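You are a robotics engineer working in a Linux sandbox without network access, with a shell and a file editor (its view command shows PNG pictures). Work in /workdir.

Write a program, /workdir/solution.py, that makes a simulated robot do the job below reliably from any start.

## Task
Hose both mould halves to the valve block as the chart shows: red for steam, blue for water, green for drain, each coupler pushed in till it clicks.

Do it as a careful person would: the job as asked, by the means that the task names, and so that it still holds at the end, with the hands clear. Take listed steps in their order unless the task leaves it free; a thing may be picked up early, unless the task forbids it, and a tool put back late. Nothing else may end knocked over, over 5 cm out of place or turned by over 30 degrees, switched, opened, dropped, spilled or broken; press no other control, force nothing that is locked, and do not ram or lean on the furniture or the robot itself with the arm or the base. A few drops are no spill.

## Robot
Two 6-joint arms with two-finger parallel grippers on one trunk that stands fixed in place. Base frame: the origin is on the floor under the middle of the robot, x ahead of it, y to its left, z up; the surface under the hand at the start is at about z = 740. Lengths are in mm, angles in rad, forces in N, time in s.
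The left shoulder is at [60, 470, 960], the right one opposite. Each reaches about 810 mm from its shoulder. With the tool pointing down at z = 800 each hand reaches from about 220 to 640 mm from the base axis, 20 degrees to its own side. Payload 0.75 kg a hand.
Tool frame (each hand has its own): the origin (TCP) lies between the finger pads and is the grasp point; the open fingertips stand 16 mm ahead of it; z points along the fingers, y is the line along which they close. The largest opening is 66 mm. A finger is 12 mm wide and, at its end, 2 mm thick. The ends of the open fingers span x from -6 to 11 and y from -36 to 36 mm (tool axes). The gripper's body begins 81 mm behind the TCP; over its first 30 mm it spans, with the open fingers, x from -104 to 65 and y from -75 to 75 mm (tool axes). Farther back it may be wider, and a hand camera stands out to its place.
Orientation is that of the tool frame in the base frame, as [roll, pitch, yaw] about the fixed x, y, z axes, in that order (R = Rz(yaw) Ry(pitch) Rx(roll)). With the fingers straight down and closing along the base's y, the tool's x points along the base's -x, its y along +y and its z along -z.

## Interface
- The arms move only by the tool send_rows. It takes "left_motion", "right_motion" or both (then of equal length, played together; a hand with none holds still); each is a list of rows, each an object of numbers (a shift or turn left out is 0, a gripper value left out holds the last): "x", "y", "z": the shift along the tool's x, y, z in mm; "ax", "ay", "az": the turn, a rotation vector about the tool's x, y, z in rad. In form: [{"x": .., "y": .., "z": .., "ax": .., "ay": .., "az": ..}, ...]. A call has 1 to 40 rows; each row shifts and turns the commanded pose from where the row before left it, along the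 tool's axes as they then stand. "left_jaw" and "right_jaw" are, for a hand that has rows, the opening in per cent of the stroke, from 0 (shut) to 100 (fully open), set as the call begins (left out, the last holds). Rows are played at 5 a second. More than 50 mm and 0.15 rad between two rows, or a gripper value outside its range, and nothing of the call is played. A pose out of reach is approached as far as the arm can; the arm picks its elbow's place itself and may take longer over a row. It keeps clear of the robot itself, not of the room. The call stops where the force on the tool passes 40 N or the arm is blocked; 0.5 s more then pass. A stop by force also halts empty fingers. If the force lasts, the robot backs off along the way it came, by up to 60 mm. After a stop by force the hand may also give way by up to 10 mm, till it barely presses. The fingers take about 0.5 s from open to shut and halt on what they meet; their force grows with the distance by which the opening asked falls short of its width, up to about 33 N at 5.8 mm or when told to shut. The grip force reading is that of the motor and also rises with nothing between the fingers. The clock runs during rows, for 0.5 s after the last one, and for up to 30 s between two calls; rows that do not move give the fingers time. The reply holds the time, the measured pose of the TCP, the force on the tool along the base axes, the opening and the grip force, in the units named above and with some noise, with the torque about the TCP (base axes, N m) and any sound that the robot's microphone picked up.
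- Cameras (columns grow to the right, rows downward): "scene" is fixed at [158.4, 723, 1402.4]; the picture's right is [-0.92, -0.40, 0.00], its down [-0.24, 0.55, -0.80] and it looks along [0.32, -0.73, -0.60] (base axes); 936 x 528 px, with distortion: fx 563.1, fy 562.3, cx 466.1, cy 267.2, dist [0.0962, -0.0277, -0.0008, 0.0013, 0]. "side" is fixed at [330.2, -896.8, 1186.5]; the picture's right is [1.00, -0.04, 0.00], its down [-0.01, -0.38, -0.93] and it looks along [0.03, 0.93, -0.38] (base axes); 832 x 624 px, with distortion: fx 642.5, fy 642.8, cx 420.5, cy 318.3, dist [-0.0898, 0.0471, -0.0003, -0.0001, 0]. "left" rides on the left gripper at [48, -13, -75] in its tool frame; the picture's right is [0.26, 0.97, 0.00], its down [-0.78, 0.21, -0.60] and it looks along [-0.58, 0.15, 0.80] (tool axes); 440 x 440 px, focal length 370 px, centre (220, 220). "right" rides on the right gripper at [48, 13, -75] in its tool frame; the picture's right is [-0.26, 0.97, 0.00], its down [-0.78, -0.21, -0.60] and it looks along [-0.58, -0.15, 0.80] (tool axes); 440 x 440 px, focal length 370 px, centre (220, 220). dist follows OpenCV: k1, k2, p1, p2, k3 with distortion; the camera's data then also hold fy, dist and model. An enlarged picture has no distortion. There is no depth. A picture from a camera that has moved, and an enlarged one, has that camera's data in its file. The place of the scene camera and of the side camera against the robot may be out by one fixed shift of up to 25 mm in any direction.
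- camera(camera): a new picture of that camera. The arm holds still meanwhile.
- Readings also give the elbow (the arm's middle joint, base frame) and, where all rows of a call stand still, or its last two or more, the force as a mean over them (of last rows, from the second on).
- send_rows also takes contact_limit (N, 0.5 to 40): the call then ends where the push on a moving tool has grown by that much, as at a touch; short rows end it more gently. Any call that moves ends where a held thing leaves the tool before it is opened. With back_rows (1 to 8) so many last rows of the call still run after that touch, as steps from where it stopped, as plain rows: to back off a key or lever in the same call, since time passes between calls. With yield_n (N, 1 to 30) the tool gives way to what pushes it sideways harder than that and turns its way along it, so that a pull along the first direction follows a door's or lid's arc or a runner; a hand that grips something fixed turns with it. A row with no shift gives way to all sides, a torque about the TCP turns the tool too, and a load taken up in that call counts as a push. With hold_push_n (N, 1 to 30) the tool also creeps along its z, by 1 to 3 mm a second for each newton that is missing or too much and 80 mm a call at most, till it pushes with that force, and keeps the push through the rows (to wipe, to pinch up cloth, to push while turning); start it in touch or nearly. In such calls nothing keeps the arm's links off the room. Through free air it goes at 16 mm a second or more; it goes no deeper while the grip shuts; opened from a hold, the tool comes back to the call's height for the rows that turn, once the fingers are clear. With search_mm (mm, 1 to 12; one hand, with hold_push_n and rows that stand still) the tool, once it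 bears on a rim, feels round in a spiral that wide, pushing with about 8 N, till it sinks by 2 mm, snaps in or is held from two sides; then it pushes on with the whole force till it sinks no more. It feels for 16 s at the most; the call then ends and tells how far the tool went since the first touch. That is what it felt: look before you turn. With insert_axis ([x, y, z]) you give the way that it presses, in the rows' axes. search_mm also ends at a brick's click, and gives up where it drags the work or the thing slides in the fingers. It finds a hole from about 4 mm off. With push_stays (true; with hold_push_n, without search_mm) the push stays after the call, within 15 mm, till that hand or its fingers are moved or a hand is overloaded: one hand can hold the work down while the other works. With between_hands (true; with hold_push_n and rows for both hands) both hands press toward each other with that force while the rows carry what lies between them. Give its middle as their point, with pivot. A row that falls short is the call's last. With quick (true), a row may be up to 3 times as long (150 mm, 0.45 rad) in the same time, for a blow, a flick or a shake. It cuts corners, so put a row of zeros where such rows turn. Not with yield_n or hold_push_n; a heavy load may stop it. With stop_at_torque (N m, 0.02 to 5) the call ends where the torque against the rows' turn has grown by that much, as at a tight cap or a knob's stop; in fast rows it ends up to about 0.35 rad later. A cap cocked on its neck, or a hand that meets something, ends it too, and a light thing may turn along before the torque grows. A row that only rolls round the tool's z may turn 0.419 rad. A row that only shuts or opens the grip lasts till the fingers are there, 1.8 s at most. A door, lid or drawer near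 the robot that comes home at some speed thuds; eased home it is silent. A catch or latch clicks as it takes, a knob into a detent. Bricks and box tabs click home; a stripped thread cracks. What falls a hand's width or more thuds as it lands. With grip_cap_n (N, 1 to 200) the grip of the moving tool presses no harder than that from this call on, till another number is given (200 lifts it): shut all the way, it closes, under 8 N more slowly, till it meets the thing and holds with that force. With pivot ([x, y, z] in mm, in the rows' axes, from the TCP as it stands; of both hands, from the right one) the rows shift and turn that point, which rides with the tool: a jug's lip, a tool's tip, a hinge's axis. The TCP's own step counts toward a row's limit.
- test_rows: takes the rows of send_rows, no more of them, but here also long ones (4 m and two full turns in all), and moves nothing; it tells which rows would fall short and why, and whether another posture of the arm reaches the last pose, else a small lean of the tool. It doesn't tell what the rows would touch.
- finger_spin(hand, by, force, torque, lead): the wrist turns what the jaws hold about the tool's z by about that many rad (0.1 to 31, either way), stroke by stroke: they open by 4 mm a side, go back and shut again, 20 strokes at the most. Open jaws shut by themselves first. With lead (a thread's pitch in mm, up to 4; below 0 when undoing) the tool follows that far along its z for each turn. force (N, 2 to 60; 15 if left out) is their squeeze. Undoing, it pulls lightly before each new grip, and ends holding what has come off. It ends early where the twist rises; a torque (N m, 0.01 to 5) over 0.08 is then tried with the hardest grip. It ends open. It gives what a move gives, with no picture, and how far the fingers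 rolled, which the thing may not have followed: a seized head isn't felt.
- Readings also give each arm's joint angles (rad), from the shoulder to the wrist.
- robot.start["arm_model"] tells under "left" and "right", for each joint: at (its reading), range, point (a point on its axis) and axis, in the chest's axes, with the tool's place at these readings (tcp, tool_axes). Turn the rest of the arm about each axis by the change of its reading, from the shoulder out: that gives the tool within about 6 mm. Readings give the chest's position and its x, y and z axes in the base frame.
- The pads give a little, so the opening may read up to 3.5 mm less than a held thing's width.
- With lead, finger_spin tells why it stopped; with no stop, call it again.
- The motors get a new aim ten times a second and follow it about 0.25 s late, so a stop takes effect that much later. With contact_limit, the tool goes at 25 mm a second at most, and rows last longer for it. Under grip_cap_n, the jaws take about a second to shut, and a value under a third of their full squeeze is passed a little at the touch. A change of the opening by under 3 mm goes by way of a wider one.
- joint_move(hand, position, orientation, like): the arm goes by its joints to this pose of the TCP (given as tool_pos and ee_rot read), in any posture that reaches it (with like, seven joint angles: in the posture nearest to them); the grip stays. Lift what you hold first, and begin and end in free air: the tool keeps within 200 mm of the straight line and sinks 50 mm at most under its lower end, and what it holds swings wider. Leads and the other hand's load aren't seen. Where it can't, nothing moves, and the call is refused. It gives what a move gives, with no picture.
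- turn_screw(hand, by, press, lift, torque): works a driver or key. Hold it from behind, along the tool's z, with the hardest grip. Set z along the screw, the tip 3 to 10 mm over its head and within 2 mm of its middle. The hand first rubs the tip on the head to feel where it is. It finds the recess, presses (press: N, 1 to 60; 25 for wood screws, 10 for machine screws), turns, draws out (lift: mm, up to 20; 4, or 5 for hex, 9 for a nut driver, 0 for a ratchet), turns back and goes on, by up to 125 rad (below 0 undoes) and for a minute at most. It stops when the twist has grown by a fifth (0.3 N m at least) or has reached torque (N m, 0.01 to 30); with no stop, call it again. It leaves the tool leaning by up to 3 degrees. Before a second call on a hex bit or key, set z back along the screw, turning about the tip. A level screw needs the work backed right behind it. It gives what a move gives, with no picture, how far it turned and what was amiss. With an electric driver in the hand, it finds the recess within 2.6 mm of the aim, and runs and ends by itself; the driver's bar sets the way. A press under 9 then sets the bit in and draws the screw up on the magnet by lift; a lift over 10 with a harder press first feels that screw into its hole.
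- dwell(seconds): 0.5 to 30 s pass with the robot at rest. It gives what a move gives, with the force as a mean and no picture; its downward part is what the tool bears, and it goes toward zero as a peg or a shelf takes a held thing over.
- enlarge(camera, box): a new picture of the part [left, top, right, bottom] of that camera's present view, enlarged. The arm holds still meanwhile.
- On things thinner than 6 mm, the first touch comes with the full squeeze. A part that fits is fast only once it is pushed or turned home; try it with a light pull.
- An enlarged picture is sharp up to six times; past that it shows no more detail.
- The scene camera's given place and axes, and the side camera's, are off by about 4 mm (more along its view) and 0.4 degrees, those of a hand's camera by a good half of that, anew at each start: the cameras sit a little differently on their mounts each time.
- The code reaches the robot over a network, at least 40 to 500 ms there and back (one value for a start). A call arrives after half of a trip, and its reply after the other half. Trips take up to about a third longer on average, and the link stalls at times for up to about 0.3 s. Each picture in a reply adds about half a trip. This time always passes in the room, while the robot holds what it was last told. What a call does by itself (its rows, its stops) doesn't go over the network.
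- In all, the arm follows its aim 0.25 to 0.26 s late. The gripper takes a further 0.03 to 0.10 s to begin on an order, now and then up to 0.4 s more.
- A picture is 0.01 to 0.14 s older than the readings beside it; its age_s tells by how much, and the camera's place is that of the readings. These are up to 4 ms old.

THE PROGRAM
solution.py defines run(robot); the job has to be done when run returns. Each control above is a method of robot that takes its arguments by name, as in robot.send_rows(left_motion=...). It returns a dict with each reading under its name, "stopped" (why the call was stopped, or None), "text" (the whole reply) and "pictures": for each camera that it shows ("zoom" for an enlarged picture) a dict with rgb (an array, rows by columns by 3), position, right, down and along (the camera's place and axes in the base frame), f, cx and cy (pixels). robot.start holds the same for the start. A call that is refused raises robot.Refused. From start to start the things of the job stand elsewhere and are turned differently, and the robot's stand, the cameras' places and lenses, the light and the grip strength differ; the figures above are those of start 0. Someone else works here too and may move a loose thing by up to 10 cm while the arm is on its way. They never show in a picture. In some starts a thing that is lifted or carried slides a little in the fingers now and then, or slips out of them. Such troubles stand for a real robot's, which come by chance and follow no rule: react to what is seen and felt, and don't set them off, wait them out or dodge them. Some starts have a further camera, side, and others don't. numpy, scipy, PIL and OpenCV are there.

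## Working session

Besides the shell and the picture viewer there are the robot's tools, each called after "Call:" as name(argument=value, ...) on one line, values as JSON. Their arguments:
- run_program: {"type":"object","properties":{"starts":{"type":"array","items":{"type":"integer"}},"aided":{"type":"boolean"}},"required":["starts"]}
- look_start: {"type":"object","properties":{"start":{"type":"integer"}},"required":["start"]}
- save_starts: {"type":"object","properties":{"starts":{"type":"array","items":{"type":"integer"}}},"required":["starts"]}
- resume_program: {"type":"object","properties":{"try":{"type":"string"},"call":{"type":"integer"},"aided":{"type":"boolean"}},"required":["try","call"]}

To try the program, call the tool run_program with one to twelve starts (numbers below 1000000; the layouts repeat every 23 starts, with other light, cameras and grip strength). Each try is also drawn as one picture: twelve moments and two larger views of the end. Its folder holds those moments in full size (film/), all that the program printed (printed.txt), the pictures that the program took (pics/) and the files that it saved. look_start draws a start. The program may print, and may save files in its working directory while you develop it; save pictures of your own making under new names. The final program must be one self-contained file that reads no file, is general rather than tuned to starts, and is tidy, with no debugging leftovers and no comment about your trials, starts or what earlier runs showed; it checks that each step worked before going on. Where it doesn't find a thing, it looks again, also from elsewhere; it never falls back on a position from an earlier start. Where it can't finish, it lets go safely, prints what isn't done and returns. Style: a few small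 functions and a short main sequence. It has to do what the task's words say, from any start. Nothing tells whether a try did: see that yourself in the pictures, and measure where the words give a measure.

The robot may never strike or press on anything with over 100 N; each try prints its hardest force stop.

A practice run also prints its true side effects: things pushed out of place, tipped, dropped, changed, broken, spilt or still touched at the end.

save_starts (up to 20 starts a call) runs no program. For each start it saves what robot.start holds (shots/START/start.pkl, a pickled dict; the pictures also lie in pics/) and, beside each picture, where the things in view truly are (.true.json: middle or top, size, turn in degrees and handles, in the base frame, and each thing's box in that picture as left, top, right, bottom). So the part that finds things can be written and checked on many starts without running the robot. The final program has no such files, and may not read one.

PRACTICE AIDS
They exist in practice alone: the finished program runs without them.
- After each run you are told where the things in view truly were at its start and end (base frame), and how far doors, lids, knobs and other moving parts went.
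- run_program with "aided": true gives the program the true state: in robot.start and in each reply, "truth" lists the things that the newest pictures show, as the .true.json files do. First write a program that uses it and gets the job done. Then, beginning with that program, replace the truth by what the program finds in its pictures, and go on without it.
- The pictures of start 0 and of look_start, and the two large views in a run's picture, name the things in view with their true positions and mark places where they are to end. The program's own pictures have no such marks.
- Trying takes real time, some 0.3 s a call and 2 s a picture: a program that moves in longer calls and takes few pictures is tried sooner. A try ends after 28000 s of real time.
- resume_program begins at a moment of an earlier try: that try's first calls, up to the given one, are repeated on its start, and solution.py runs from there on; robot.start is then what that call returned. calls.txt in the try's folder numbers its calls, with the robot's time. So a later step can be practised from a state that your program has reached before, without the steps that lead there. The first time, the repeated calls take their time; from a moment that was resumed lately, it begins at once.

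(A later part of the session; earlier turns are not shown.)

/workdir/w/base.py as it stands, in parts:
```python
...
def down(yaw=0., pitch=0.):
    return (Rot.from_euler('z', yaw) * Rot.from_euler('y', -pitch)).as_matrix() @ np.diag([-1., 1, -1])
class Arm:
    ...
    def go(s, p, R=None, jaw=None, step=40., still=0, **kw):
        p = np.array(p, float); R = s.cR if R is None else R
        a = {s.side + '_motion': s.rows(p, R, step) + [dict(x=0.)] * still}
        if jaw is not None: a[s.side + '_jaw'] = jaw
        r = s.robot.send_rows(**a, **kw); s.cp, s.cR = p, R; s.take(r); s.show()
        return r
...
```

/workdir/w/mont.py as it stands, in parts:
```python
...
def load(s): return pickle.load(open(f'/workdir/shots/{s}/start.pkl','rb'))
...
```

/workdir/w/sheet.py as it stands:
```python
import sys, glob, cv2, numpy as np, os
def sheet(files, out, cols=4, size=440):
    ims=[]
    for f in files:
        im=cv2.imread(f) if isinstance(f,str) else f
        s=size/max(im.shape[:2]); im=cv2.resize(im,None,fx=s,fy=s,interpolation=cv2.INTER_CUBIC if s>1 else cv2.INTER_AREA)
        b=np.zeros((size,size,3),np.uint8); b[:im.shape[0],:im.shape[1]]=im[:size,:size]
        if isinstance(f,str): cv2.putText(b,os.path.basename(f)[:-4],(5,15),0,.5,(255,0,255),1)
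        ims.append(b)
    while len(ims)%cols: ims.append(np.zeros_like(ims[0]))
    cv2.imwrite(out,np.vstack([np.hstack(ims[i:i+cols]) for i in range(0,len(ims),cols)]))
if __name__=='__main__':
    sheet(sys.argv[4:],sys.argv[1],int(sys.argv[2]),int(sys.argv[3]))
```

View /workdir/w/a.jpg

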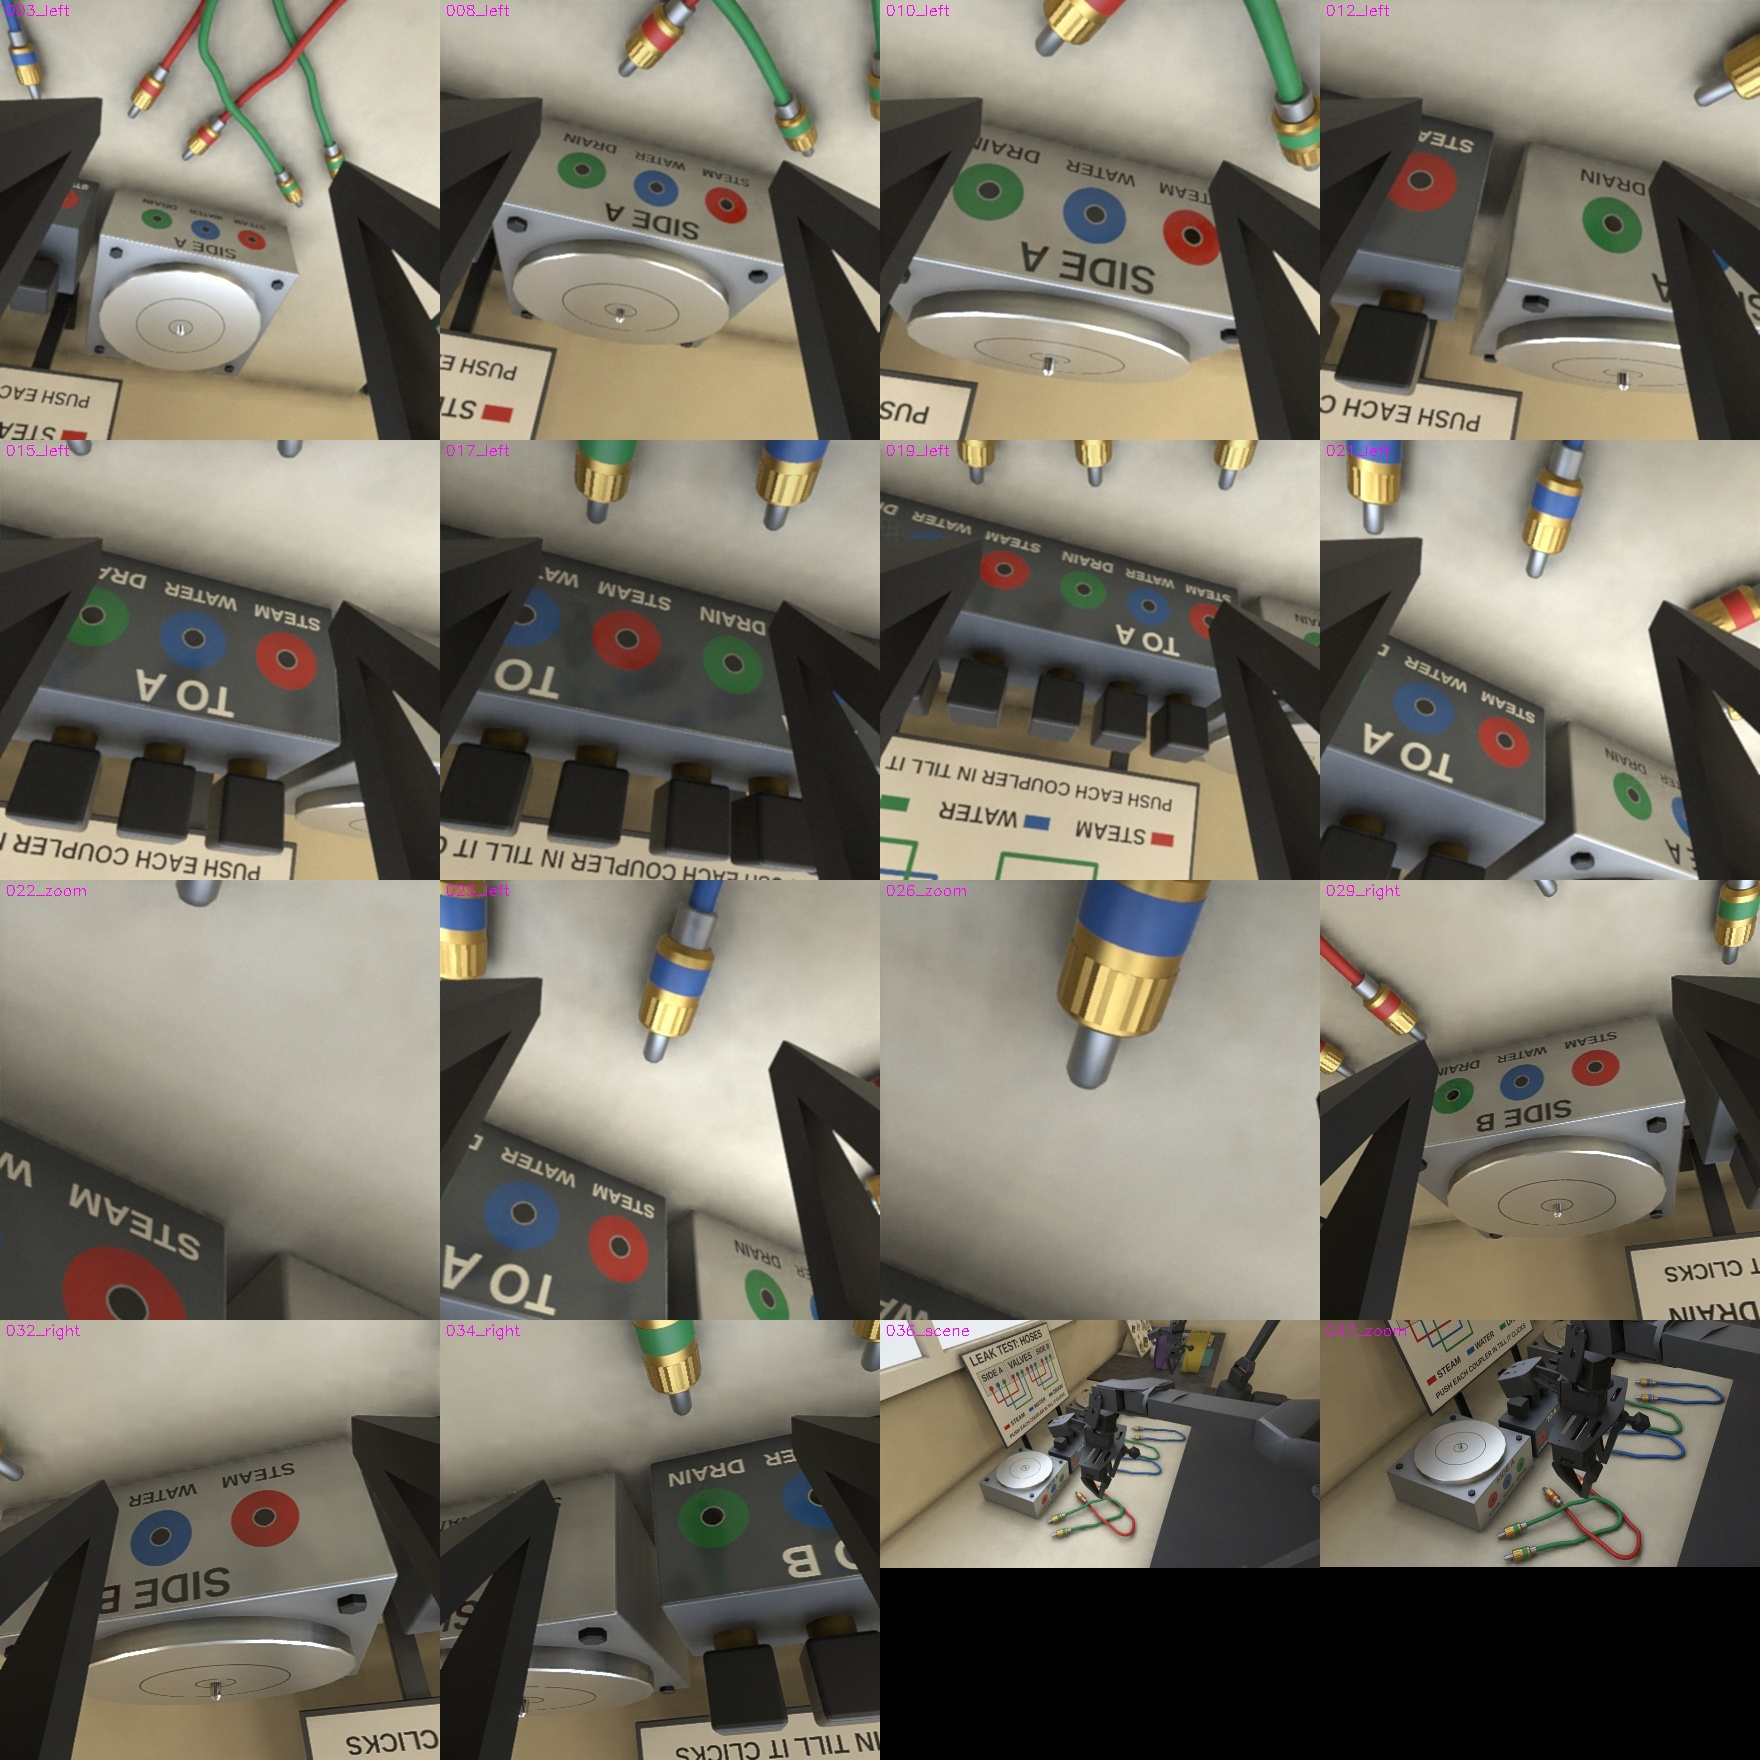

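```bash
cd /workdir; cat > w/e1.py <<'EOF'
import pickle, json, numpy as np, cv2
from scipy.spatial.transform import Rotation as Rot
from scipy.optimize import least_squares
np.set_printoptions(precision=1, suppress=True, linewidth=200)
def proj(c,P):
    R=np.array([c['right'],c['down'],c['along']]); q=(np.atleast_2d(P)-c['position'])@R.T
    return q[:,:2]/q[:,2:]*c['f']+[c['cx'],c['cy']]
log=pickle.load(open('runs/003_start0/log.pkl','rb'))
for r in log:
    for k,c in r['pictures'].items():
        if k in('left','right'):
            T=r['truth']
            if isinstance(T,dict): print(T.keys()); T=T.get(k) or T.get('things')
            for t in T:
                if 'coupler' in t['name'] and 'box' in t:
                    print(k,t['centre'],proj(c,t['centre'])[0],t['box'])
            print()
print(log[0]['truth'][:3] if isinstance(log[0]['truth'],list) else log[0]['truth'])
EOF
python3 w/e1.py | cut -c1-600 | head -70
python3 - <<'EOF'
import cv2
a=cv2.imread('/workdir/runs/003_start0/pics/025_left.png'); b=cv2.imread('/workdir/runs/003_start0/pics/026_zoom.png')
import numpy as np
cv2.imwrite('/workdir/w/a.png',np.hstack([cv2.resize(a[0:220,120:340],None,fx=4,fy=4,interpolation=cv2.INTER_CUBIC),cv2.resize(b,None,fx=2,fy=2,interpolation=cv2.INTER_CUBIC)]))
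EOF
```

```text
[{'name': 'green hose', 'centre': [367.0, 251.0, 752.0], 'corners': [[298.0, 214.0, 746.0], [353.0, 192.0, 761.0], [449.0, 297.0, 753.0], [410.0, 334.0, 749.0]], 'top_z': 761.0}, {'name': 'green coupler', 'centre': [428.0, 351.0, 749.0], 'size': [19.0, 19.0, 55.0], 'yaw': -47.0, 'tilt': 90, 'foot_top_z': [738.0, 761.0]}, {'name': 'green coupler', 'centre': [466.0, 316.0, 750.0], 'size': [19.0, 19.0, 55.0], 'yaw': -40.0, 'tilt': 84, 'foot_top_z': [735.0, 765.0]}]
```

View /workdir/w/a.png

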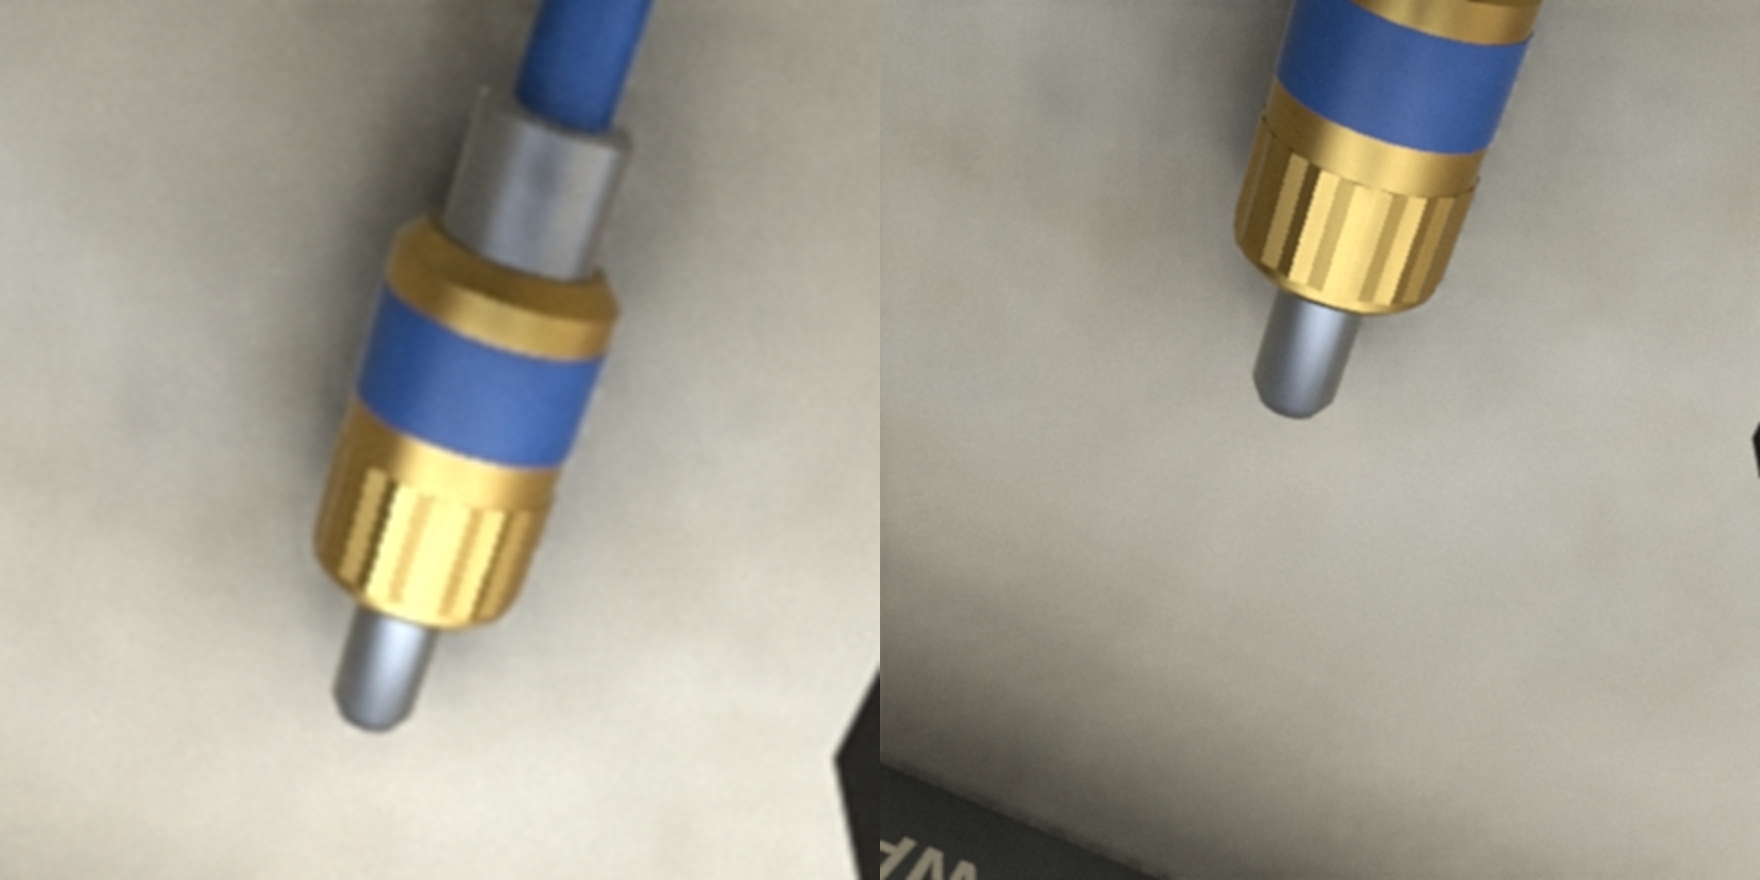

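```bash
cd /workdir; cat > w/e2.py <<'EOF'
import pickle, json, numpy as np, cv2
from scipy.spatial.transform import Rotation as Rot
from scipy.optimize import least_squares
np.set_printoptions(precision=1, suppress=True, linewidth=200)
def proj(c,P):
    R=np.array([c['right'],c['down'],c['along']]); q=(np.atleast_2d(P)-c['position'])@R.T
    if 'dist' in c:
        K=np.array([[c['f'],0,c['cx']],[0,c['fy'],c['cy']],[0,0,1]])
        return cv2.projectPoints(q,np.zeros(3),np.zeros(3),K,c['dist'])[0][:,0]
    return q[:,:2]/q[:,2:]*c['f']+[c['cx'],c['cy']]
for s in range(0,40):
    d=pickle.load(open(f'shots/{s}/start.pkl','rb'))
    line=f'{s:2d}'
    for k in ('left','right','scene','side'):
        c=d['pictures'][k]; e=[]
        for t in json.load(open(f'shots/{s}/pics/000_{k}.true.json'))['things']:
            if 'coupler' in t['name'] and 'box' in t:
                b=np.array(t['box']); e.append((b[:2]+b[2:])/2-proj(c,t['centre'])[0])
        line+=f'  {k} n={len(e)} '+(str(np.degrees(np.median(e,0)/c['f'])) if e else '')
    print(line)
EOF
python3 w/e2.py
```

```text
 0  left n=4 [-0.4 -1.7]  right n=5 [ 1.6 -1. ]  scene n=10 [-0.3 -0.6]  side n=10 [ 0.4 -1.1]
 1  left n=6 [1. 2.]  right n=4 [ 2.1 -1. ]  scene n=10 [-0.1 -1.2]  side n=10 [ 0.2 -0.8]
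 2  left n=6 [-0.4  1.4]  right n=4 [ 2.5 -4.9]  scene n=10 [-0.5 -0.1]  side n=10 [ 0.1 -0.3]
 3  left n=4 [ 0.7 -2. ]  right n=6 [-3.3  0.9]  scene n=10 [-0.1 -1.1]  side n=10 [-0.2 -1. ]
 4  left n=7 [1.5 1.4]  right n=4 [0.6 1. ]  scene n=10 [-0.3 -1.3]  side n=10 [ 0.3 -0.7]
 5  left n=7 [-0.2  3.3]  right n=6 [-0.6  2.3]  scene n=10 [ 0.5 -0.4]  side n=10 [-0.8 -0.9]
 6  left n=7 [-2.8 -2.3]  right n=4 [-0.9  0.7]  scene n=10 [-0.1 -0.3]  side n=10 [ 0.2 -0.3]
 7  left n=6 [-4.  -1.9]  right n=2 [-3.2 -0.1]  scene n=10 [ 0.3 -0.6]  side n=10 [-0.7 -0.4]
 8  left n=6 [0.1 0. ]  right n=3 [-2.   2.7]  scene n=10 [0.1 0.2]  side n=10 [-0.1 -1.4]
 9  left n=5 [0.1 2.7]  right n=4 [-0.8  1.8]  scene n=10 [ 0.7 -0.5]  side n=10 [-0.1 -0.5]
10  left n=5 [-2.3 -3.3]  right n=5 [ 1.3 -2.7]  scene n=10 [ 0.7 -0.7]  side n=10 [ 0.3 -0.6]
11  left n=5 [-1.1  1.2]  right n=4 [-1.2 -0.7]  scene n=10 [-0.1 -0.8]  side n=10 [ 0.4 -0.4]
12  left n=6 [-1.1 -1.3]  right n=4 [ 0.3 -1.6]  scene n=10 [ 0.4 -0.7]  side n=10 [-0.4 -0.7]
13  left n=7 [-0.1 -1.6]  right n=4 [ 1.  -2.4]  scene n=10 [ 0.3 -1.1]  side n=10 [-0.7 -0.9]
14  left n=6 [1.8 1.1]  right n=5 [-2.2 -3.2]  scene n=10 [-0.2 -0.7]  side n=10 [-0.3 -1.4]
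15  left n=6 [-1.  -4.4]  right n=4 [-1.1 -1.1]  scene n=10 [-0.1 -0.3]  side n=10 [-0.3 -0.7]
16  left n=5 [ 2.  -0.9]  right n=4 [ 0.8 -0.3]  scene n=10 [ 0.7 -0.5]  side n=10 [-0.1 -0.6]
17  left n=4 [-0.5 -4.2]  right n=4 [1.7 1.3]  scene n=10 [ 0.2 -1.1]  side n=10 [-0.1 -0.4]
18  left n=6 [ 0.2 -2.9]  right n=2 [0.3 0.1]  scene n=10 [-0.  -1.1]  side n=10 [ 0.  -0.3]
19  left n=6 [ 3.2 -1.1]  right n=5 [-1.4 -0. ]  scene n=10 [ 0.3 -1. ]  side n=10 [-0.5 -0.8]
20  left n=7 [0.9 0.9]  right n=5 [-4.2  1.7]  scene n=10 [ 0.4 -1. ]  side n=10 [ 0.1 -0.5]
21  left n=6 [-0.1  0.2]  right n=5 [-2.1 -2.7]  scene n=10 [-0.  -0.6]  side n=10 [-0.  -0.7]
22  left n=7 [ 1.6 -1.9]  right n=5 [-2.  -1.6]  scene n=10 [0.2 0.5]  side n=10 [ 0.2 -0.8]
23  left n=5 [-1.5 -2. ]  right n=5 [ 1.5 -1.4]  scene n=10 [ 0.5 -1. ]  side n=10 [ 0.  -0.6]
24  left n=6 [-0.3  2.8]  right n=4 [ 1.3 -0.3]  scene n=10 [-0.  -0.6]  side n=10 [ 0.1 -0.8]
25  left n=5 [-1.4  1.7]  right n=5 [ 2.2 -3.8]  scene n=10 [0.1 0.1]  side n=10 [-0.1 -0.5]
26  left n=4 [ 1.  -2.7]  right n=6 [-3.   1.1]  scene n=10 [0.  0.8]  side n=10 [ 0.1 -0.6]
27  left n=7 [0.3 2. ]  right n=4 [1.1 1. ]  scene n=10 [ 0.3 -1.4]  side n=10 [ 0.3 -0.5]
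28  left n=6 [0.6 3.6]  right n=6 [-0.2  2.4]  scene n=10 [ 0. -1.]  side n=10 [ 0.1 -0.6]
29  left n=6 [-2.4 -2.3]  right n=4 [-1.1  1. ]  scene n=10 [ 0.1 -0.6]  side n=10 [-0.3 -0.9]
30  left n=4 [-3.7 -1.2]  right n=4 [-3.6  0.6]  scene n=10 [ 0.7 -0.8]  side n=10 [-0.2  0. ]
31  left n=7 [0.2 0. ]  right n=4 [-1.6  2.8]  scene n=10 [ 0.9 -0.9]  side n=10 [-0.2 -0.9]
32  left n=7 [0.5 3.3]  right n=5 [-0.5  2. ]  scene n=10 [0.6 0.1]  side n=7 [-0.4 -0.5]
33  left n=4 [-1.7 -3.6]  right n=5 [ 0.7 -1.9]  scene n=10 [-0.4 -0.8]  side n=10 [-0.5 -0.3]
34  left n=6 [-1.1  0.9]  right n=5 [-1.6 -0.1]  scene n=10 [ 0.5 -0.6]  side n=7 [ 0.3 -0.6]
35  left n=6 [-0.8  0.7]  right n=3 [-0.2 -1.5]  scene n=10 [ 0.2 -1. ]  side n=10 [-0.3 -0.6]
36  left n=8 [ 0.5 -1.5]  right n=4 [ 1.3 -2.5]  scene n=8 [ 0.5 -0.1]  side n=10 [-0.2 -0.5]
37  left n=7 [2.9 0.8]  right n=4 [-1.4 -3. ]  scene n=10 [ 0.4 -1. ]  side n=10 [-0.1 -0.3]
38  left n=6 [-0.7 -4.7]  right n=4 [-1. -2.]  scene n=10 [-0.9 -0.8]  side n=10 [ 0.2 -0.8]
39  left n=5 [ 1.8 -0.9]  right n=4 [1.1 0.8]  scene n=10 [ 0.1 -0.7]  side n=10 [-0.7 -0.8]
```

```bash
cd /workdir; cat > w/e3.py <<'EOF'
import pickle, json, numpy as np, cv2
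from scipy.spatial.transform import Rotation as Rot
from scipy.optimize import least_squares
np.set_printoptions(precision=2, suppress=True, linewidth=200)
log=pickle.load(open('runs/003_start0/log.pkl','rb'))
pics=[list(r['pictures'].values())[0] for r in log]
c=pics[9]
R=np.array([c['right'],c['down'],c['along']])
print(c['position'])
def proj(P): 
    q=(np.atleast_2d(P)-c['position'])@R.T
    return q[:,:2]/q[:,2:]*c['f']+[c['cx'],c['cy']]
# hand-picked in 4x crop
cv=lambda p:(np.array(p,float)+.5)/4+[120,0]
def ray(px): return np.array([(px[0]-c['cx'])/c['f'],(px[1]-c['cy'])/c['f'],1])@R
def ld(px,P,d):
    r=ray(px); n=np.cross(r,d); n/=np.linalg.norm(n); return (c['position']-P)@n
sil=[(383,290),(357,395),(607,357),(563,465),(320,520),(545,530)]
def res(x):
    P=np.array([x[0],x[1],x[2]]); d=np.array([np.cos(x[3]),np.sin(x[3]),0])
    return [abs(ld(cv(p),P,d))-9.5 for p in sil]+[(x[0]-416)*.01]
x=least_squares(res,[416,57,749,.3]).x; print(x,res(x))
P=x[:3]; d=np.array([np.cos(x[3]),np.sin(x[3]),0])
def hit(px,r):
    v=ray(cv(px)); o=c['position']-P
    vp=v-d*(v@d); op=o-d*(o@d); a=vp@vp; b=2*op@vp; cc=op@op-r*r
    t=(-b-np.sqrt(b*b-4*a*cc))/(2*a); return (o+t*v)@d
for n,p in [('ferr',(485,95)),('ferr',(632,145)),('ferr',(445,215)),('ferr',(595,272)),('nip',(358,605)),('nip',(438,630)),('nip',(335,690)),('nip',(413,705)),('hose',(520,80)),('hose',(622,100))]:
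    print(n,ld(cv(p),P,d))
for n,p,r in [('ferr rear',(560,140),6),('ferr front',(515,265),6),('chamfer',(500,315),9.5),('band rear',(495,350),9.5),('band front',(460,455),9.5),('knurl rear',(445,497),9.5),('knurl front',(405,612),9.5),('body front',(402,625),8),('tip',(368,730),2.3)]:
    print(n,hit(p,r))
EOF
python3 w/e3.py
```

```text
[375.3  30.  872.3]
[416.    58.85 747.22   0.28] [np.float64(0.05521419060332455), np.float64(-0.1541318111718315), np.float64(0.06467215693967177), np.float64(-0.27626243264714034), np.float64(0.09063495703343527), np.float64(0.20335942431886522), np.float64(-1.1677353768391185e-08)]
ferr 6.005038666710487
ferr -5.778404137435745
ferr 6.401612593664561
ferr -6.327126491421796
nip 4.168130747507896
nip -3.5978702869847727
nip 3.9478076552104895
nip -3.627418961930655
hose 3.799392941514605
hose -3.956378364686917
ferr rear -30.210098550329555
ferr front -21.062065621664303
chamfer -18.091604640884096
band rear -15.523074864899012
band front -6.88900157331208
knurl rear -3.196603638894889
knurl front 7.5898738561629635
body front 9.554209443584673
tip 23.86653273198189
```

```bash
cd /workdir; cat > w/e4.py <<'EOF'
import pickle, numpy as np, cv2, sys
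sys.path.insert(0,'w'); from sheet import sheet
H=np.zeros((400,400)); ims=[]
for s in range(40):
    d=pickle.load(open(f'shots/{s}/start.pkl','rb'))
    for k in ('left','right'):
        im=cv2.GaussianBlur(d['pictures'][k]['rgb'].astype(np.float32),(0,0),.8)
        top=im[:140].reshape(-1,3); g=top.mean(1); w=np.median(top[g>np.percentile(g,50)],0)
        if s<12: print(s,k,w.round(),end=' | ')
        n=im/w*200+8
        a=np.log(n[...,0]/n[...,1]); b=np.log(n[...,2]/n[...,1]); m=n.max(2)>50
        H+=np.histogram2d(b[m],a[m],400,[[-1.6,1.6],[-1.6,1.6]])[0]
        if s in (2,7,9,11,17,27,30,34): ims.append(d['pictures'][k]['rgb'][:,:,::-1])
I=np.log1p(H); I=cv2.applyColorMap((I/I.max()*255).astype(np.uint8),cv2.COLORMAP_JET); I=cv2.resize(I,None,fx=2,fy=2)
for v in np.arange(-1.5,1.6,.5):
    p=int((v+1.6)/3.2*800); cv2.line(I,(p,0),(p,799),(255,255,255)); cv2.line(I,(0,p),(799,p),(255,255,255))
cv2.imwrite('w/a.png',I); sheet(ims,'w/b.jpg',4,400)
EOF
python3 w/e4.py
```

```text
0 left [221. 216. 200.] | 0 right [176. 171. 156.] | 1 left [215. 213. 198.] | 1 right [225. 216. 200.] | 2 left [171. 174. 165.] | 2 right [196. 180. 156.] | 3 left [216. 213. 200.] | 3 right [204. 200. 187.] | 4 left [212. 193. 166.] | 4 right [181. 164. 140.] | 5 left [221. 210. 186.] | 5 right [245. 205. 169.] | 6 left [201. 198. 180.] | 6 right [209. 198. 178.] | 7 left [171. 168. 151.] | 7 right [180. 172. 148.] | 8 left [215. 197. 173.] | 8 right [186. 186. 171.] | 9 left [199. 197. 183.] | 9 right [174. 168. 150.] | 10 left [211. 194. 172.] | 10 right [168. 160. 141.] | 11 left [190. 182. 163.] | 11 right [206. 184. 161.] | 
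```

View /workdir/w/a.png

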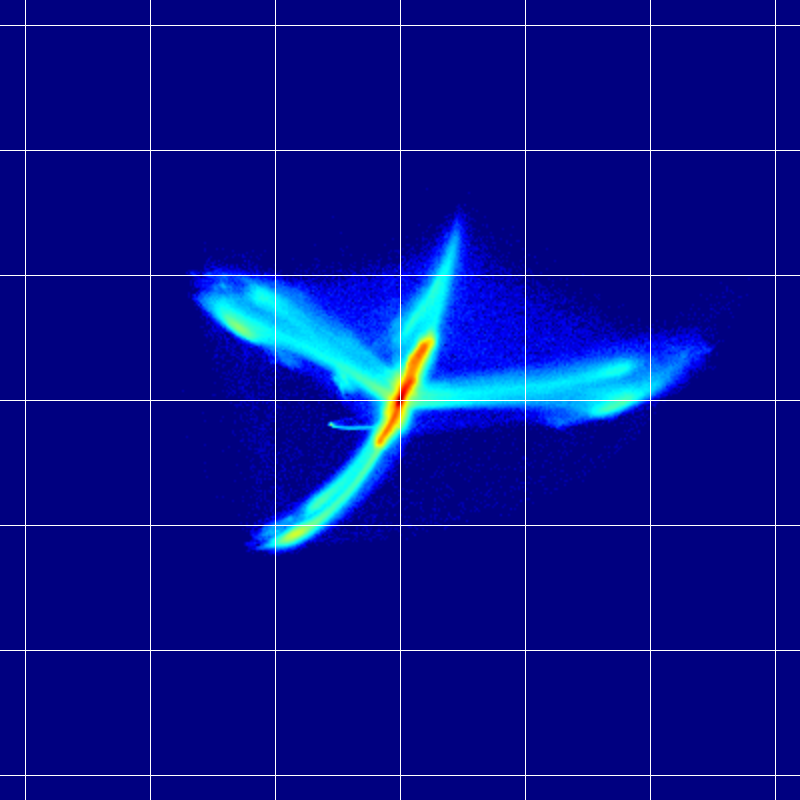

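View /workdir/w/b.jpg

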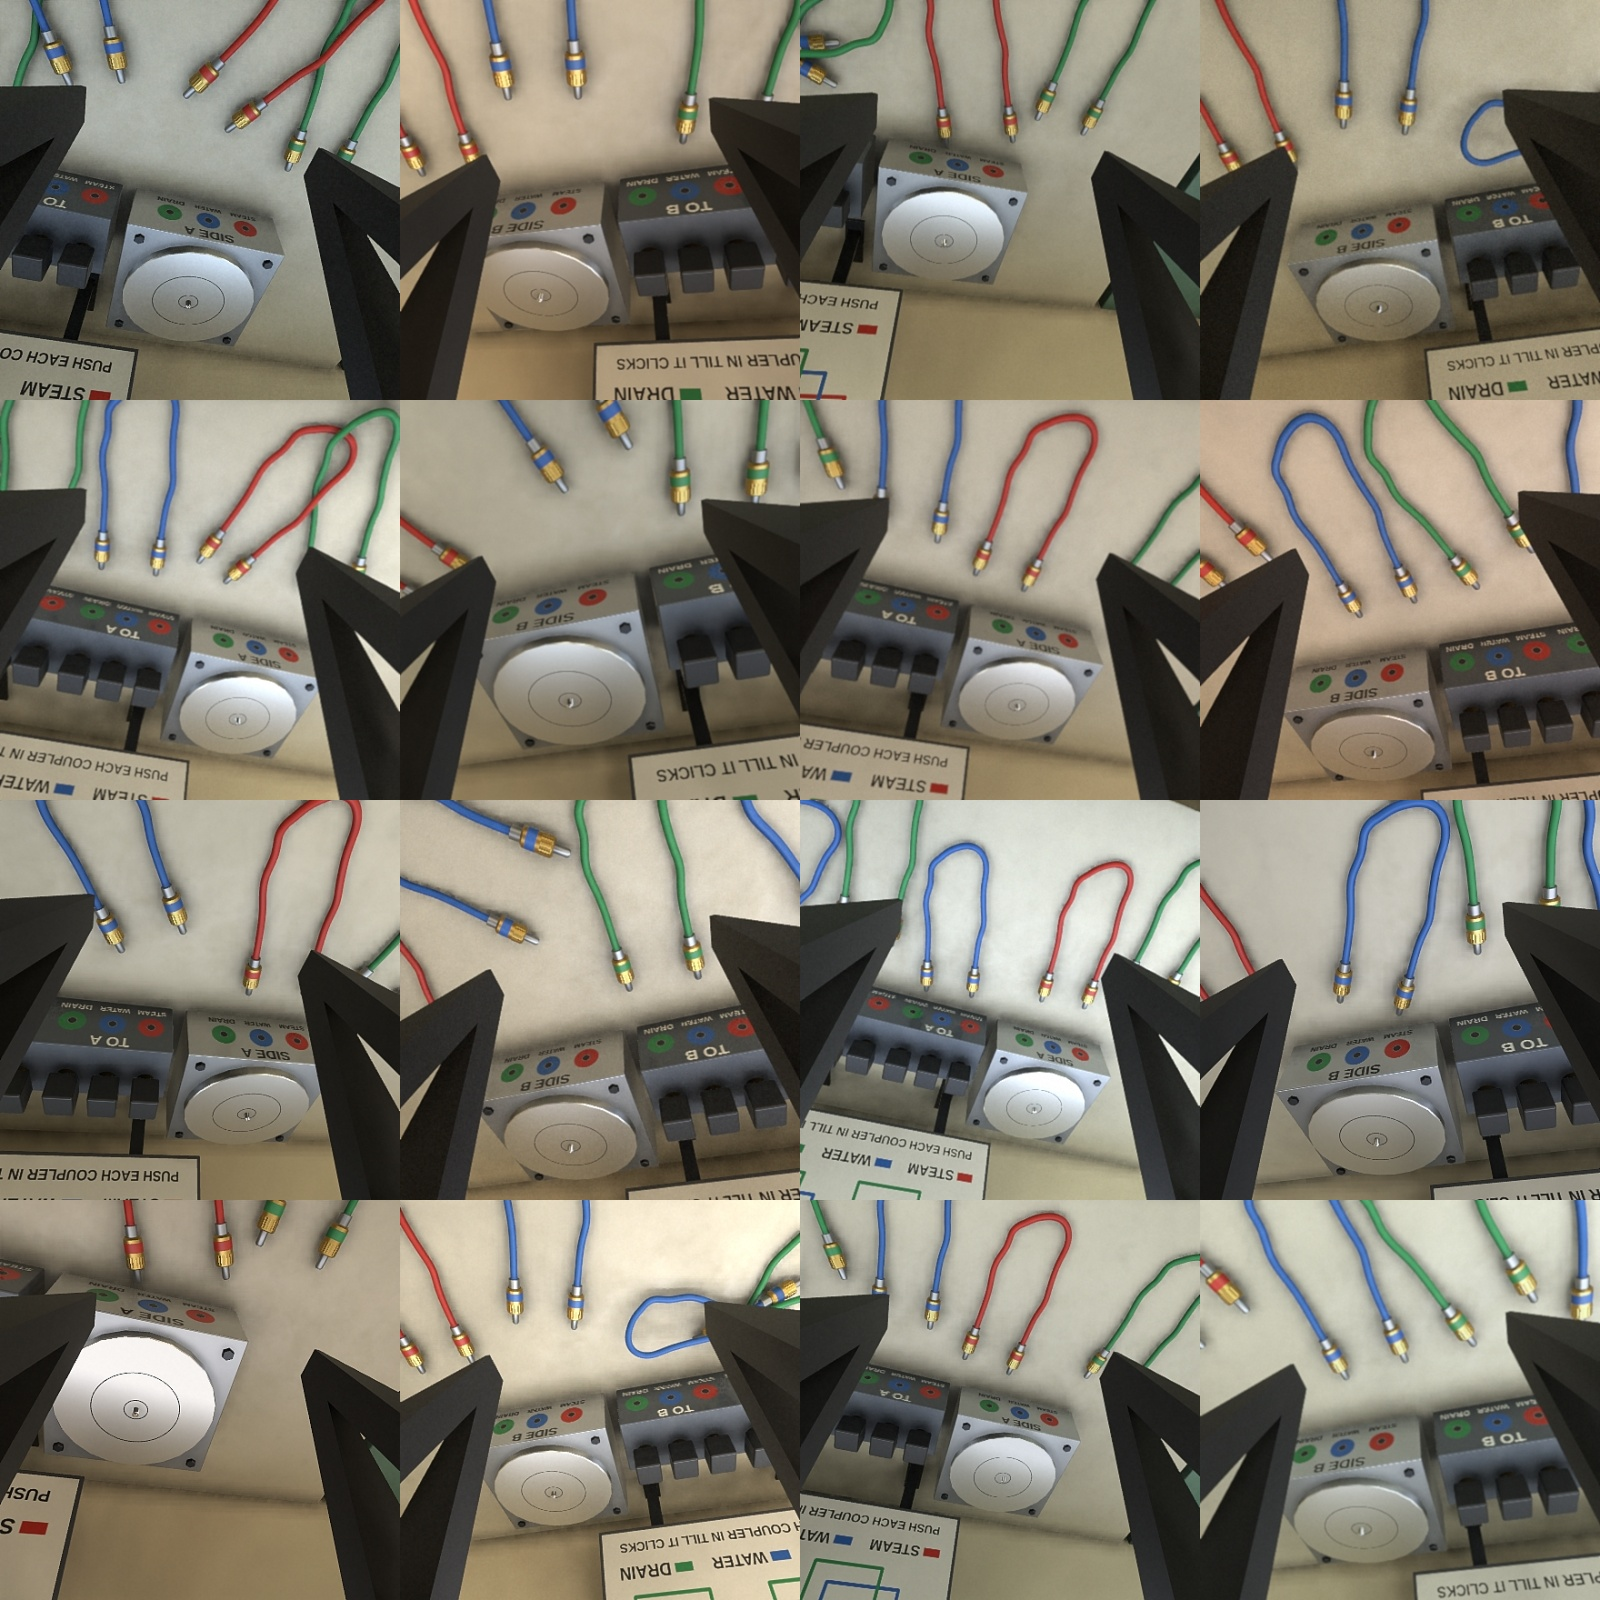

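```bash
cd /workdir; cat > w/e5.py <<'EOF'
import pickle, json, numpy as np, cv2, sys
sys.path.insert(0,'w'); from sheet import sheet
from scipy.spatial.transform import Rotation as Rot
from scipy.optimize import least_squares
from scipy import ndimage as ndi
np.set_printoptions(precision=2, suppress=True, linewidth=200)
log=pickle.load(open('runs/003_start0/log.pkl','rb'))
pics=[list(r['pictures'].values())[0] for r in log]
def classes(rgb,w):
    n=cv2.GaussianBlur(rgb.astype(np.float32),(0,0),.8)/w*200+8
    a=np.log(n[...,0]/n[...,1]); b=np.log(n[...,2]/n[...,1]); m=n.max(2)>35
    L=np.zeros(a.shape,np.uint8)
    L[m&(a>.35)&(b>-.3)&(b>-.5*a+.05)]=1
    L[m&(b>.25)&(a<-.1)]=2
    L[m&(a<-.25)&(b<0.05)]=3
    L[m&(b<-.33)&(a>-.05)&(L==0)]=4
    return L
def discs(c,w):
    rgb=c['rgb']; L=classes(rgb,w); out=[]
    n=rgb.astype(np.float32)/w
    for k in (1,2,3):
        ch={1:0,2:2,3:1}[k]; F=cv2.GaussianBlur(n[...,ch]*1.5-n.sum(2)/2,(0,0),.7)
        cs,h=cv2.findContours((L==k).astype(np.uint8),cv2.RETR_CCOMP,cv2.CHAIN_APPROX_NONE)
        for i,q in enumerate(cs):
            if h[0][i][3]<0 and h[0][i][2]>=0 and len(q)>40:
                e=cv2.fitEllipse(q); A=cv2.contourArea(q)
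                if abs(A/(np.pi*e[1][0]*e[1][1]/4)-1)>.02: continue
                t=np.linspace(0,2*np.pi,60,endpoint=False); an=np.radians(e[2]); M=np.array([[np.cos(an),-np.sin(an)],[np.sin(an),np.cos(an)]])
                def sub(scale,F,sign,reach):
                    p=np.c_[np.cos(t)*e[1][0]/2,np.sin(t)*e[1][1]/2]@M.T*scale+e[0]; nn=np.c_[np.cos(t)/e[1][0],np.sin(t)/e[1][1]]@M.T; nn/=np.linalg.norm(nn,axis=1)[:,None]
                    u=np.arange(-reach,reach+.01,.25); S=p[:,None]+u[None,:,None]*nn[:,None]
                    v=ndi.map_coordinates(F,[S[...,1],S[...,0]],order=3); g=sign*np.gradient(v,axis=1); g=np.maximum(g-.5*g.max(1,keepdims=True),0)
                    return p+nn*((g*u).sum(1)/(g.sum(1)+1e-9))[:,None]+.5
                out.append((k,sub(1,F,-1,4)))
    return out
def project(c,R,p,P):
    q=(P-p)@R.T; return q[:,:2]/q[:,2:]*c['f']+[c['cx'],c['cy']]
if __name__=='__main__':
  for i in (0,1,2,4,5,6,7,9,11,12,13):
    c=pics[i]; w=np.array([221,216,200.]) if i<11 else np.array([176,171,156.])*1.2
    R0=np.array([c['right'],c['down'],c['along']]); D=discs(c,w)
    if len(D)<2: continue
    # plane normal + centres, radius fixed 14
    def rays(px): return np.c_[(px-[c['cx'],c['cy']])/c['f'],np.ones(len(px))]@R0
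    def hit(x,px):
        n=Rot.from_euler('zy',x[:2]).apply([1,0,0]); r=rays(px); return r*(x[2]/(r@n))[:,None],n
    def res(x):
        o=[]
        for k,px in D:
            P,n=hit(x,px); 
            u=np.cross([0,0,1],n); u/=np.linalg.norm(u); v=np.cross(n,u); Q=np.c_[P@u,P@v]
            sol=np.linalg.lstsq(np.c_[2*Q,np.ones(len(Q))],(Q**2).sum(1),rcond=None)[0]
            o.append(np.linalg.norm(Q-sol[:2],axis=1)-14); C.append(sol[0]*u+sol[1]*v+n*x[2]+c['position'])
        return np.concatenate(o)
    C=[]; s=least_squares(res,[0,0,120],loss='soft_l1',f_scale=.1); C=[]; r=res(s.x); C=np.array(C); o=np.argsort(C[:,1]); C=C[o]
    print(i,np.degrees(s.x[:2]),s.x[2].round(1),np.median(abs(r)).round(3),[D[j][0] for j in o],C.round(1).tolist(),np.linalg.norm(np.diff(C,axis=0),axis=1))
EOF
python3 w/e5.py
```

```text
0 [-1.37  0.48] 211.7 0.072 [3, 2, 1] [[493.7, 181.4, 797.1], [494.8, 227.9, 796.6], [495.9, 274.1, 795.8]] [46.44 46.28]
1 [-0.66  0.52] 169.5 0.036 [3, 2, 1] [[498.6, 192.9, 790.7], [499.2, 238.5, 790.5], [499.7, 284.2, 790.3]] [45.62 45.65]
2 [-0.98  0.53] 134.4 0.045 [3, 2, 1] [[504.3, 194.4, 784.3], [505.1, 239.8, 784.2], [505.9, 285.4, 784.1]] [45.5  45.56]
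4 [-0.7   1.44] 129.7 0.024 [2, 1] [[502.6, 52.1, 785.7], [503.1, 93.4, 785.9]] [41.33]
5 [-1.6   1.12] 127.3 0.022 [1, 3] [[503.6, -48.8, 793.3], [504.9, -2.1, 792.8]] [46.77]
6 [ -173.85 -1718.69] 175.1 0.588 [2, 3, 1] [[165.3, -70.4, 1087.1], [162.2, -30.1, 1091.0], [158.4, 17.7, 1095.6]] [40.62 48.13]
7 [-2.03  1.48] 127.4 0.077 [2, 1, 3] [[499.1, 48.6, 789.2], [500.6, 90.0, 788.3], [503.5, 173.5, 786.6]] [41.42 83.6 ]
9 [-1.3   1.35] 128.0 0.021 [2, 1] [[501.7, 48.2, 786.0], [502.7, 89.5, 785.4]] [41.32]
11 [ 1986.78 -6579.06] 171.8 0.804 [3, 2, 1] [[491.6, -307.3, 802.7], [497.8, -265.7, 798.7], [504.6, -220.9, 794.4]] [42.23 45.57]
12 [-0.06 -0.37] 127.2 0.018 [2, 1] [[501.3, -267.1, 788.9], [501.4, -221.8, 790.2]] [45.31]
```

```bash
cd /workdir; cat >> w/base.py <<'EOF'
    def settle(s, p, R, n=3, tol=.6, **kw):
        p = np.array(p, float)
        for i in range(n):
            e = p - s.p
            if i and np.linalg.norm(e) < tol: break
            s.go(s.cp + e, R, **kw)
EOF
cat w/base.py > solution.py; cat >> solution.py <<'EOF'
def run(robot):
    L, Rr = Arm(robot, 'left'), Arm(robot, 'right')
    log = []
    def shot(a):
        r = robot.camera(camera=a.side); log.append(r); return r
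    def zoom(a, box):
        r = robot.enlarge(camera=a.side, box=box); log.append(r); return r
    Rr.go([300, -350, 1000], down())
    yaw = np.radians(17); d = np.array([np.cos(yaw), np.sin(yaw), 0])
    R = down(yaw, .25); g = np.array([419, 59.5, 748]) - 7 * d - R[:, 2] * 8
    L.go(g + [0, 0, 50], R, jaw=55); shot(L)
    L.settle(g + [0, 0, 15], R); shot(L)
    L.settle(g, R); shot(L)
    r = L.go(L.cp, R, jaw=0, still=3); print(r['text']); shot(L)
    L.go(g + [0, 0, 70], R); shot(L); zoom(L, [120, 40, 320, 240])
    R = down(0, .25)
    t = np.array([500, 50, 787]) - R[:, 2] * 8 - [34.5, 0, 0]
    L.go(t + [-30, 0, 10], R); shot(L)
    L.settle(t + [-20, 0, 0], R); shot(L)
    L.settle(t + [-8, 0, 0], R); shot(L); zoom(L, [120, 80, 320, 280])
    log.append(robot.enlarge(camera='scene', box=[330, 180, 570, 360]))
    log.append(robot.enlarge(camera='side', box=[380, 200, 620, 380]))
    pickle.dump(log, open('log.pkl', 'wb'))
EOF
```

```text
(no output)
```

Call:
run_program(starts=[0], aided=true)

```text
start 0: the program ran to its end; ended at 17 s after 27 calls; force stops 0; side effects: hs a water feed coupler is still touched; picture: runs/004_start0/film.png
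truly, at the start (base frame, mm): green hose middle [367.0, 251.0, 752.0]; green coupler middle [428.0, 351.0, 749.0], turned -47.0 degrees; green coupler middle [466.0, 316.0, 750.0], turned -40.0 degrees; red hose middle [320.0, 234.0, 749.0]; red coupler middle [438.0, 214.0, 750.0], turned -117.0 degrees; red coupler middle [409.0, 156.0, 749.0], turned -112.0 degrees; blue hose middle [317.0, -11.0, 745.0]; blue coupler middle [416.0, 57.0, 749.0], turned -73.0 degrees; blue coupler middle [437.0, -11.0, 749.0], turned -73.0 degrees; green hose middle [342.0, -106.0, 745.0]; green coupler middle [457.0, -70.0, 749.0], turned -90.0 degrees; green coupler middle [457.0, -142.0, 749.0], turned -90.0 degrees; blue hose middle [273.0, -248.0, 745.0]; blue coupler middle [369.0, -176.0, 749.0], turned -70.0 degrees; blue coupler middle [393.0, -244.0, 749.0], turned -70.0 degrees; red hose middle [362.0, -413.0, 745.0]
truly, at the end (base frame, mm): green hose middle [367.0, 251.0, 752.0]; green coupler middle [428.0, 351.0, 749.0], turned -47.0 degrees; green coupler middle [466.0, 316.0, 750.0], turned -40.0 degrees; red hose middle [320.0, 234.0, 749.0]; red coupler middle [438.0, 214.0, 750.0], turned -117.0 degrees; red coupler middle [409.0, 156.0, 749.0], turned -112.0 degrees; blue hose middle [340.0, 23.0, 764.0]; blue coupler middle [460.0, 48.0, 790.0], turned -89.0 degrees; blue coupler middle [449.0, -19.0, 749.0], turned -91.0 degrees; green hose middle [342.0, -106.0, 745.0]; green coupler middle [457.0, -70.0, 749.0], turned -90.0 degrees; green coupler middle [457.0, -142.0, 749.0], turned -90.0 degrees; blue hose middle [273.0, -248.0, 745.0]; blue coupler middle [369.0, -176.0, 749.0], turned -70.0 degrees; blue coupler middle [393.0, -244.0, 749.0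], turned -70.0 degrees; red hose middle [362.0, -413.0, 745.0]
8 cmd [412.33  60.25 770.  ] err [ 1.47 -7.25  3.8 ] rot [-0.65 -0.08 -0.4 ] F [1.0, -2.0, 2.0] w 36.0 0.0 None [] None
left t 5.5 cmd [408.94  64.12 766.95] err [ 0.36 -4.52 -3.65] rot [-0.1   0.27 -0.41] F [4.7, -6.3, -1.7] w 36.0 0.1 None [] None
left t 6.3 cmd [410.05  61.4  774.41] err [ -2.15   1.1  -11.11] rot [ 0.71  0.63 -0.19] F [0.8, 0.4, -3.5] w 36.0 0.0 None [] None
left t 7.2 cmd [412.57  55.77 766.86] err [-0.07  0.53  1.74] rot [-0.12  0.08 -0.03] F [-6.5, 9.4, 2.9] w 36.0 0.1 None [] None
left t 8.0 cmd [410.48  56.35 754.01] err [ 1.92 -1.45  4.89] rot [-0.44 -0.01  0.12] F [-2.5, 2.7, 3.1] w 36.0 0.0 None [] None
left t 8.8 cmd [408.49  58.32 750.86] err [ 4.21 -3.62  6.64] rot [-0.51 -0.34  0.07] F [5.1, -6.6, 7.8] w 36.1 0.6 None [] None
left t 10.5 cmd [408.49  58.32 750.86] err [ 3.91 -1.82  6.64] rot [-0.41 -0.3   0.1 ] F [3.9, -5.0, 7.4] w 17.6 32.9 None [] None
t: 10.5
left_tool_pos: [412.4, 56.5, 757.5]
left_ee_rot: [-3.133, 0.253, -2.841]
left_force: [3.9, -5.0, 7.4]
left_mean force: [3.03, -3.91, 7.33]
left_moment: [0.27, 0.21, -0.04]
left_width: 17.6
left_gripper_force: 32.9
left_joint angles: [0.951, 0.873, 0.0, 1.246, -0.291, 0.955, 1.412]
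left_elbow: [216.2, 252.1, 1107.0]
right_tool_pos: [299.7, -348.1, 999.1]
right_ee_rot: [3.14, -0.007, 3.141]
right_force: [2.8, 2.5, 1.3]
right_mean force: [4.06, 2.85, 0.91]
right_moment: [-0.07, 0.02, -0.06]
right_width: 66.0
right_gripper_force: 0.0
right_joint angles: [0.466, -0.269, 0.0, 2.063, 0.005, 1.354, 0.464]
right_elbow: [40.0, -480.1, 1265.1]
left joints allow a turn about the tool's z of: [4.363, -1.571]
chest position: [0.0, -0.0, 960.0]
chest axes: [[1.0, 0.0, 0.0002], [0.0, 1.0, 0.0], [-0.0002, 0.0, 1.0]]
left t 11.6 cmd [410.41  56.87 825.75] err [ -2.31   4.53 -16.45] rot [0.91 0.94 0.28] F [-0.7, 0.9, -4.4] w 17.6 32.6 None [] None
left t 13.1 cmd [433.52  50.   804.75] err [-3.72  0.9   0.25] rot [0.09 0.23 0.23] F [-7.5, 9.0, 1.8] w 16.5 33.1 None [] None
left t 14.0 cmd [447.24  49.1  794.5 ] err [-3.94  0.6   0.1 ] rot [-0.03  0.23  0.02] F [-7.6, 10.6, 1.1] w 16.5 33.0 None [] None
left t 14.9 cmd [459.46  49.4  794.65] err [-3.96  0.1  -0.95] rot [-0.03  0.23  0.02] F [-8.2, 10.7, 1.4] w 16.5 33.5 None [] None
left t 15.7 cmd [459.48  49.9  795.71] err [-3.78 -0.1  -1.91] rot [0.09 0.34 0.05] F [-7.8, 9.9, 1.2] w 16.5 33.0 None [] None
left t 16.4 cmd [459.3   50.1  796.66] err [-3.3  -0.6  -1.56] rot [0.09 0.34 0.11] F [-6.9, 10.0, 0.9] w 16.5 33.2 None [] None
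```

```bash
cd /workdir; python3 w/sheet.py w/a.jpg 4 440 $(ls runs/004_start0/pics/*.png | grep -v 000_)
```

```text
(no output)
```

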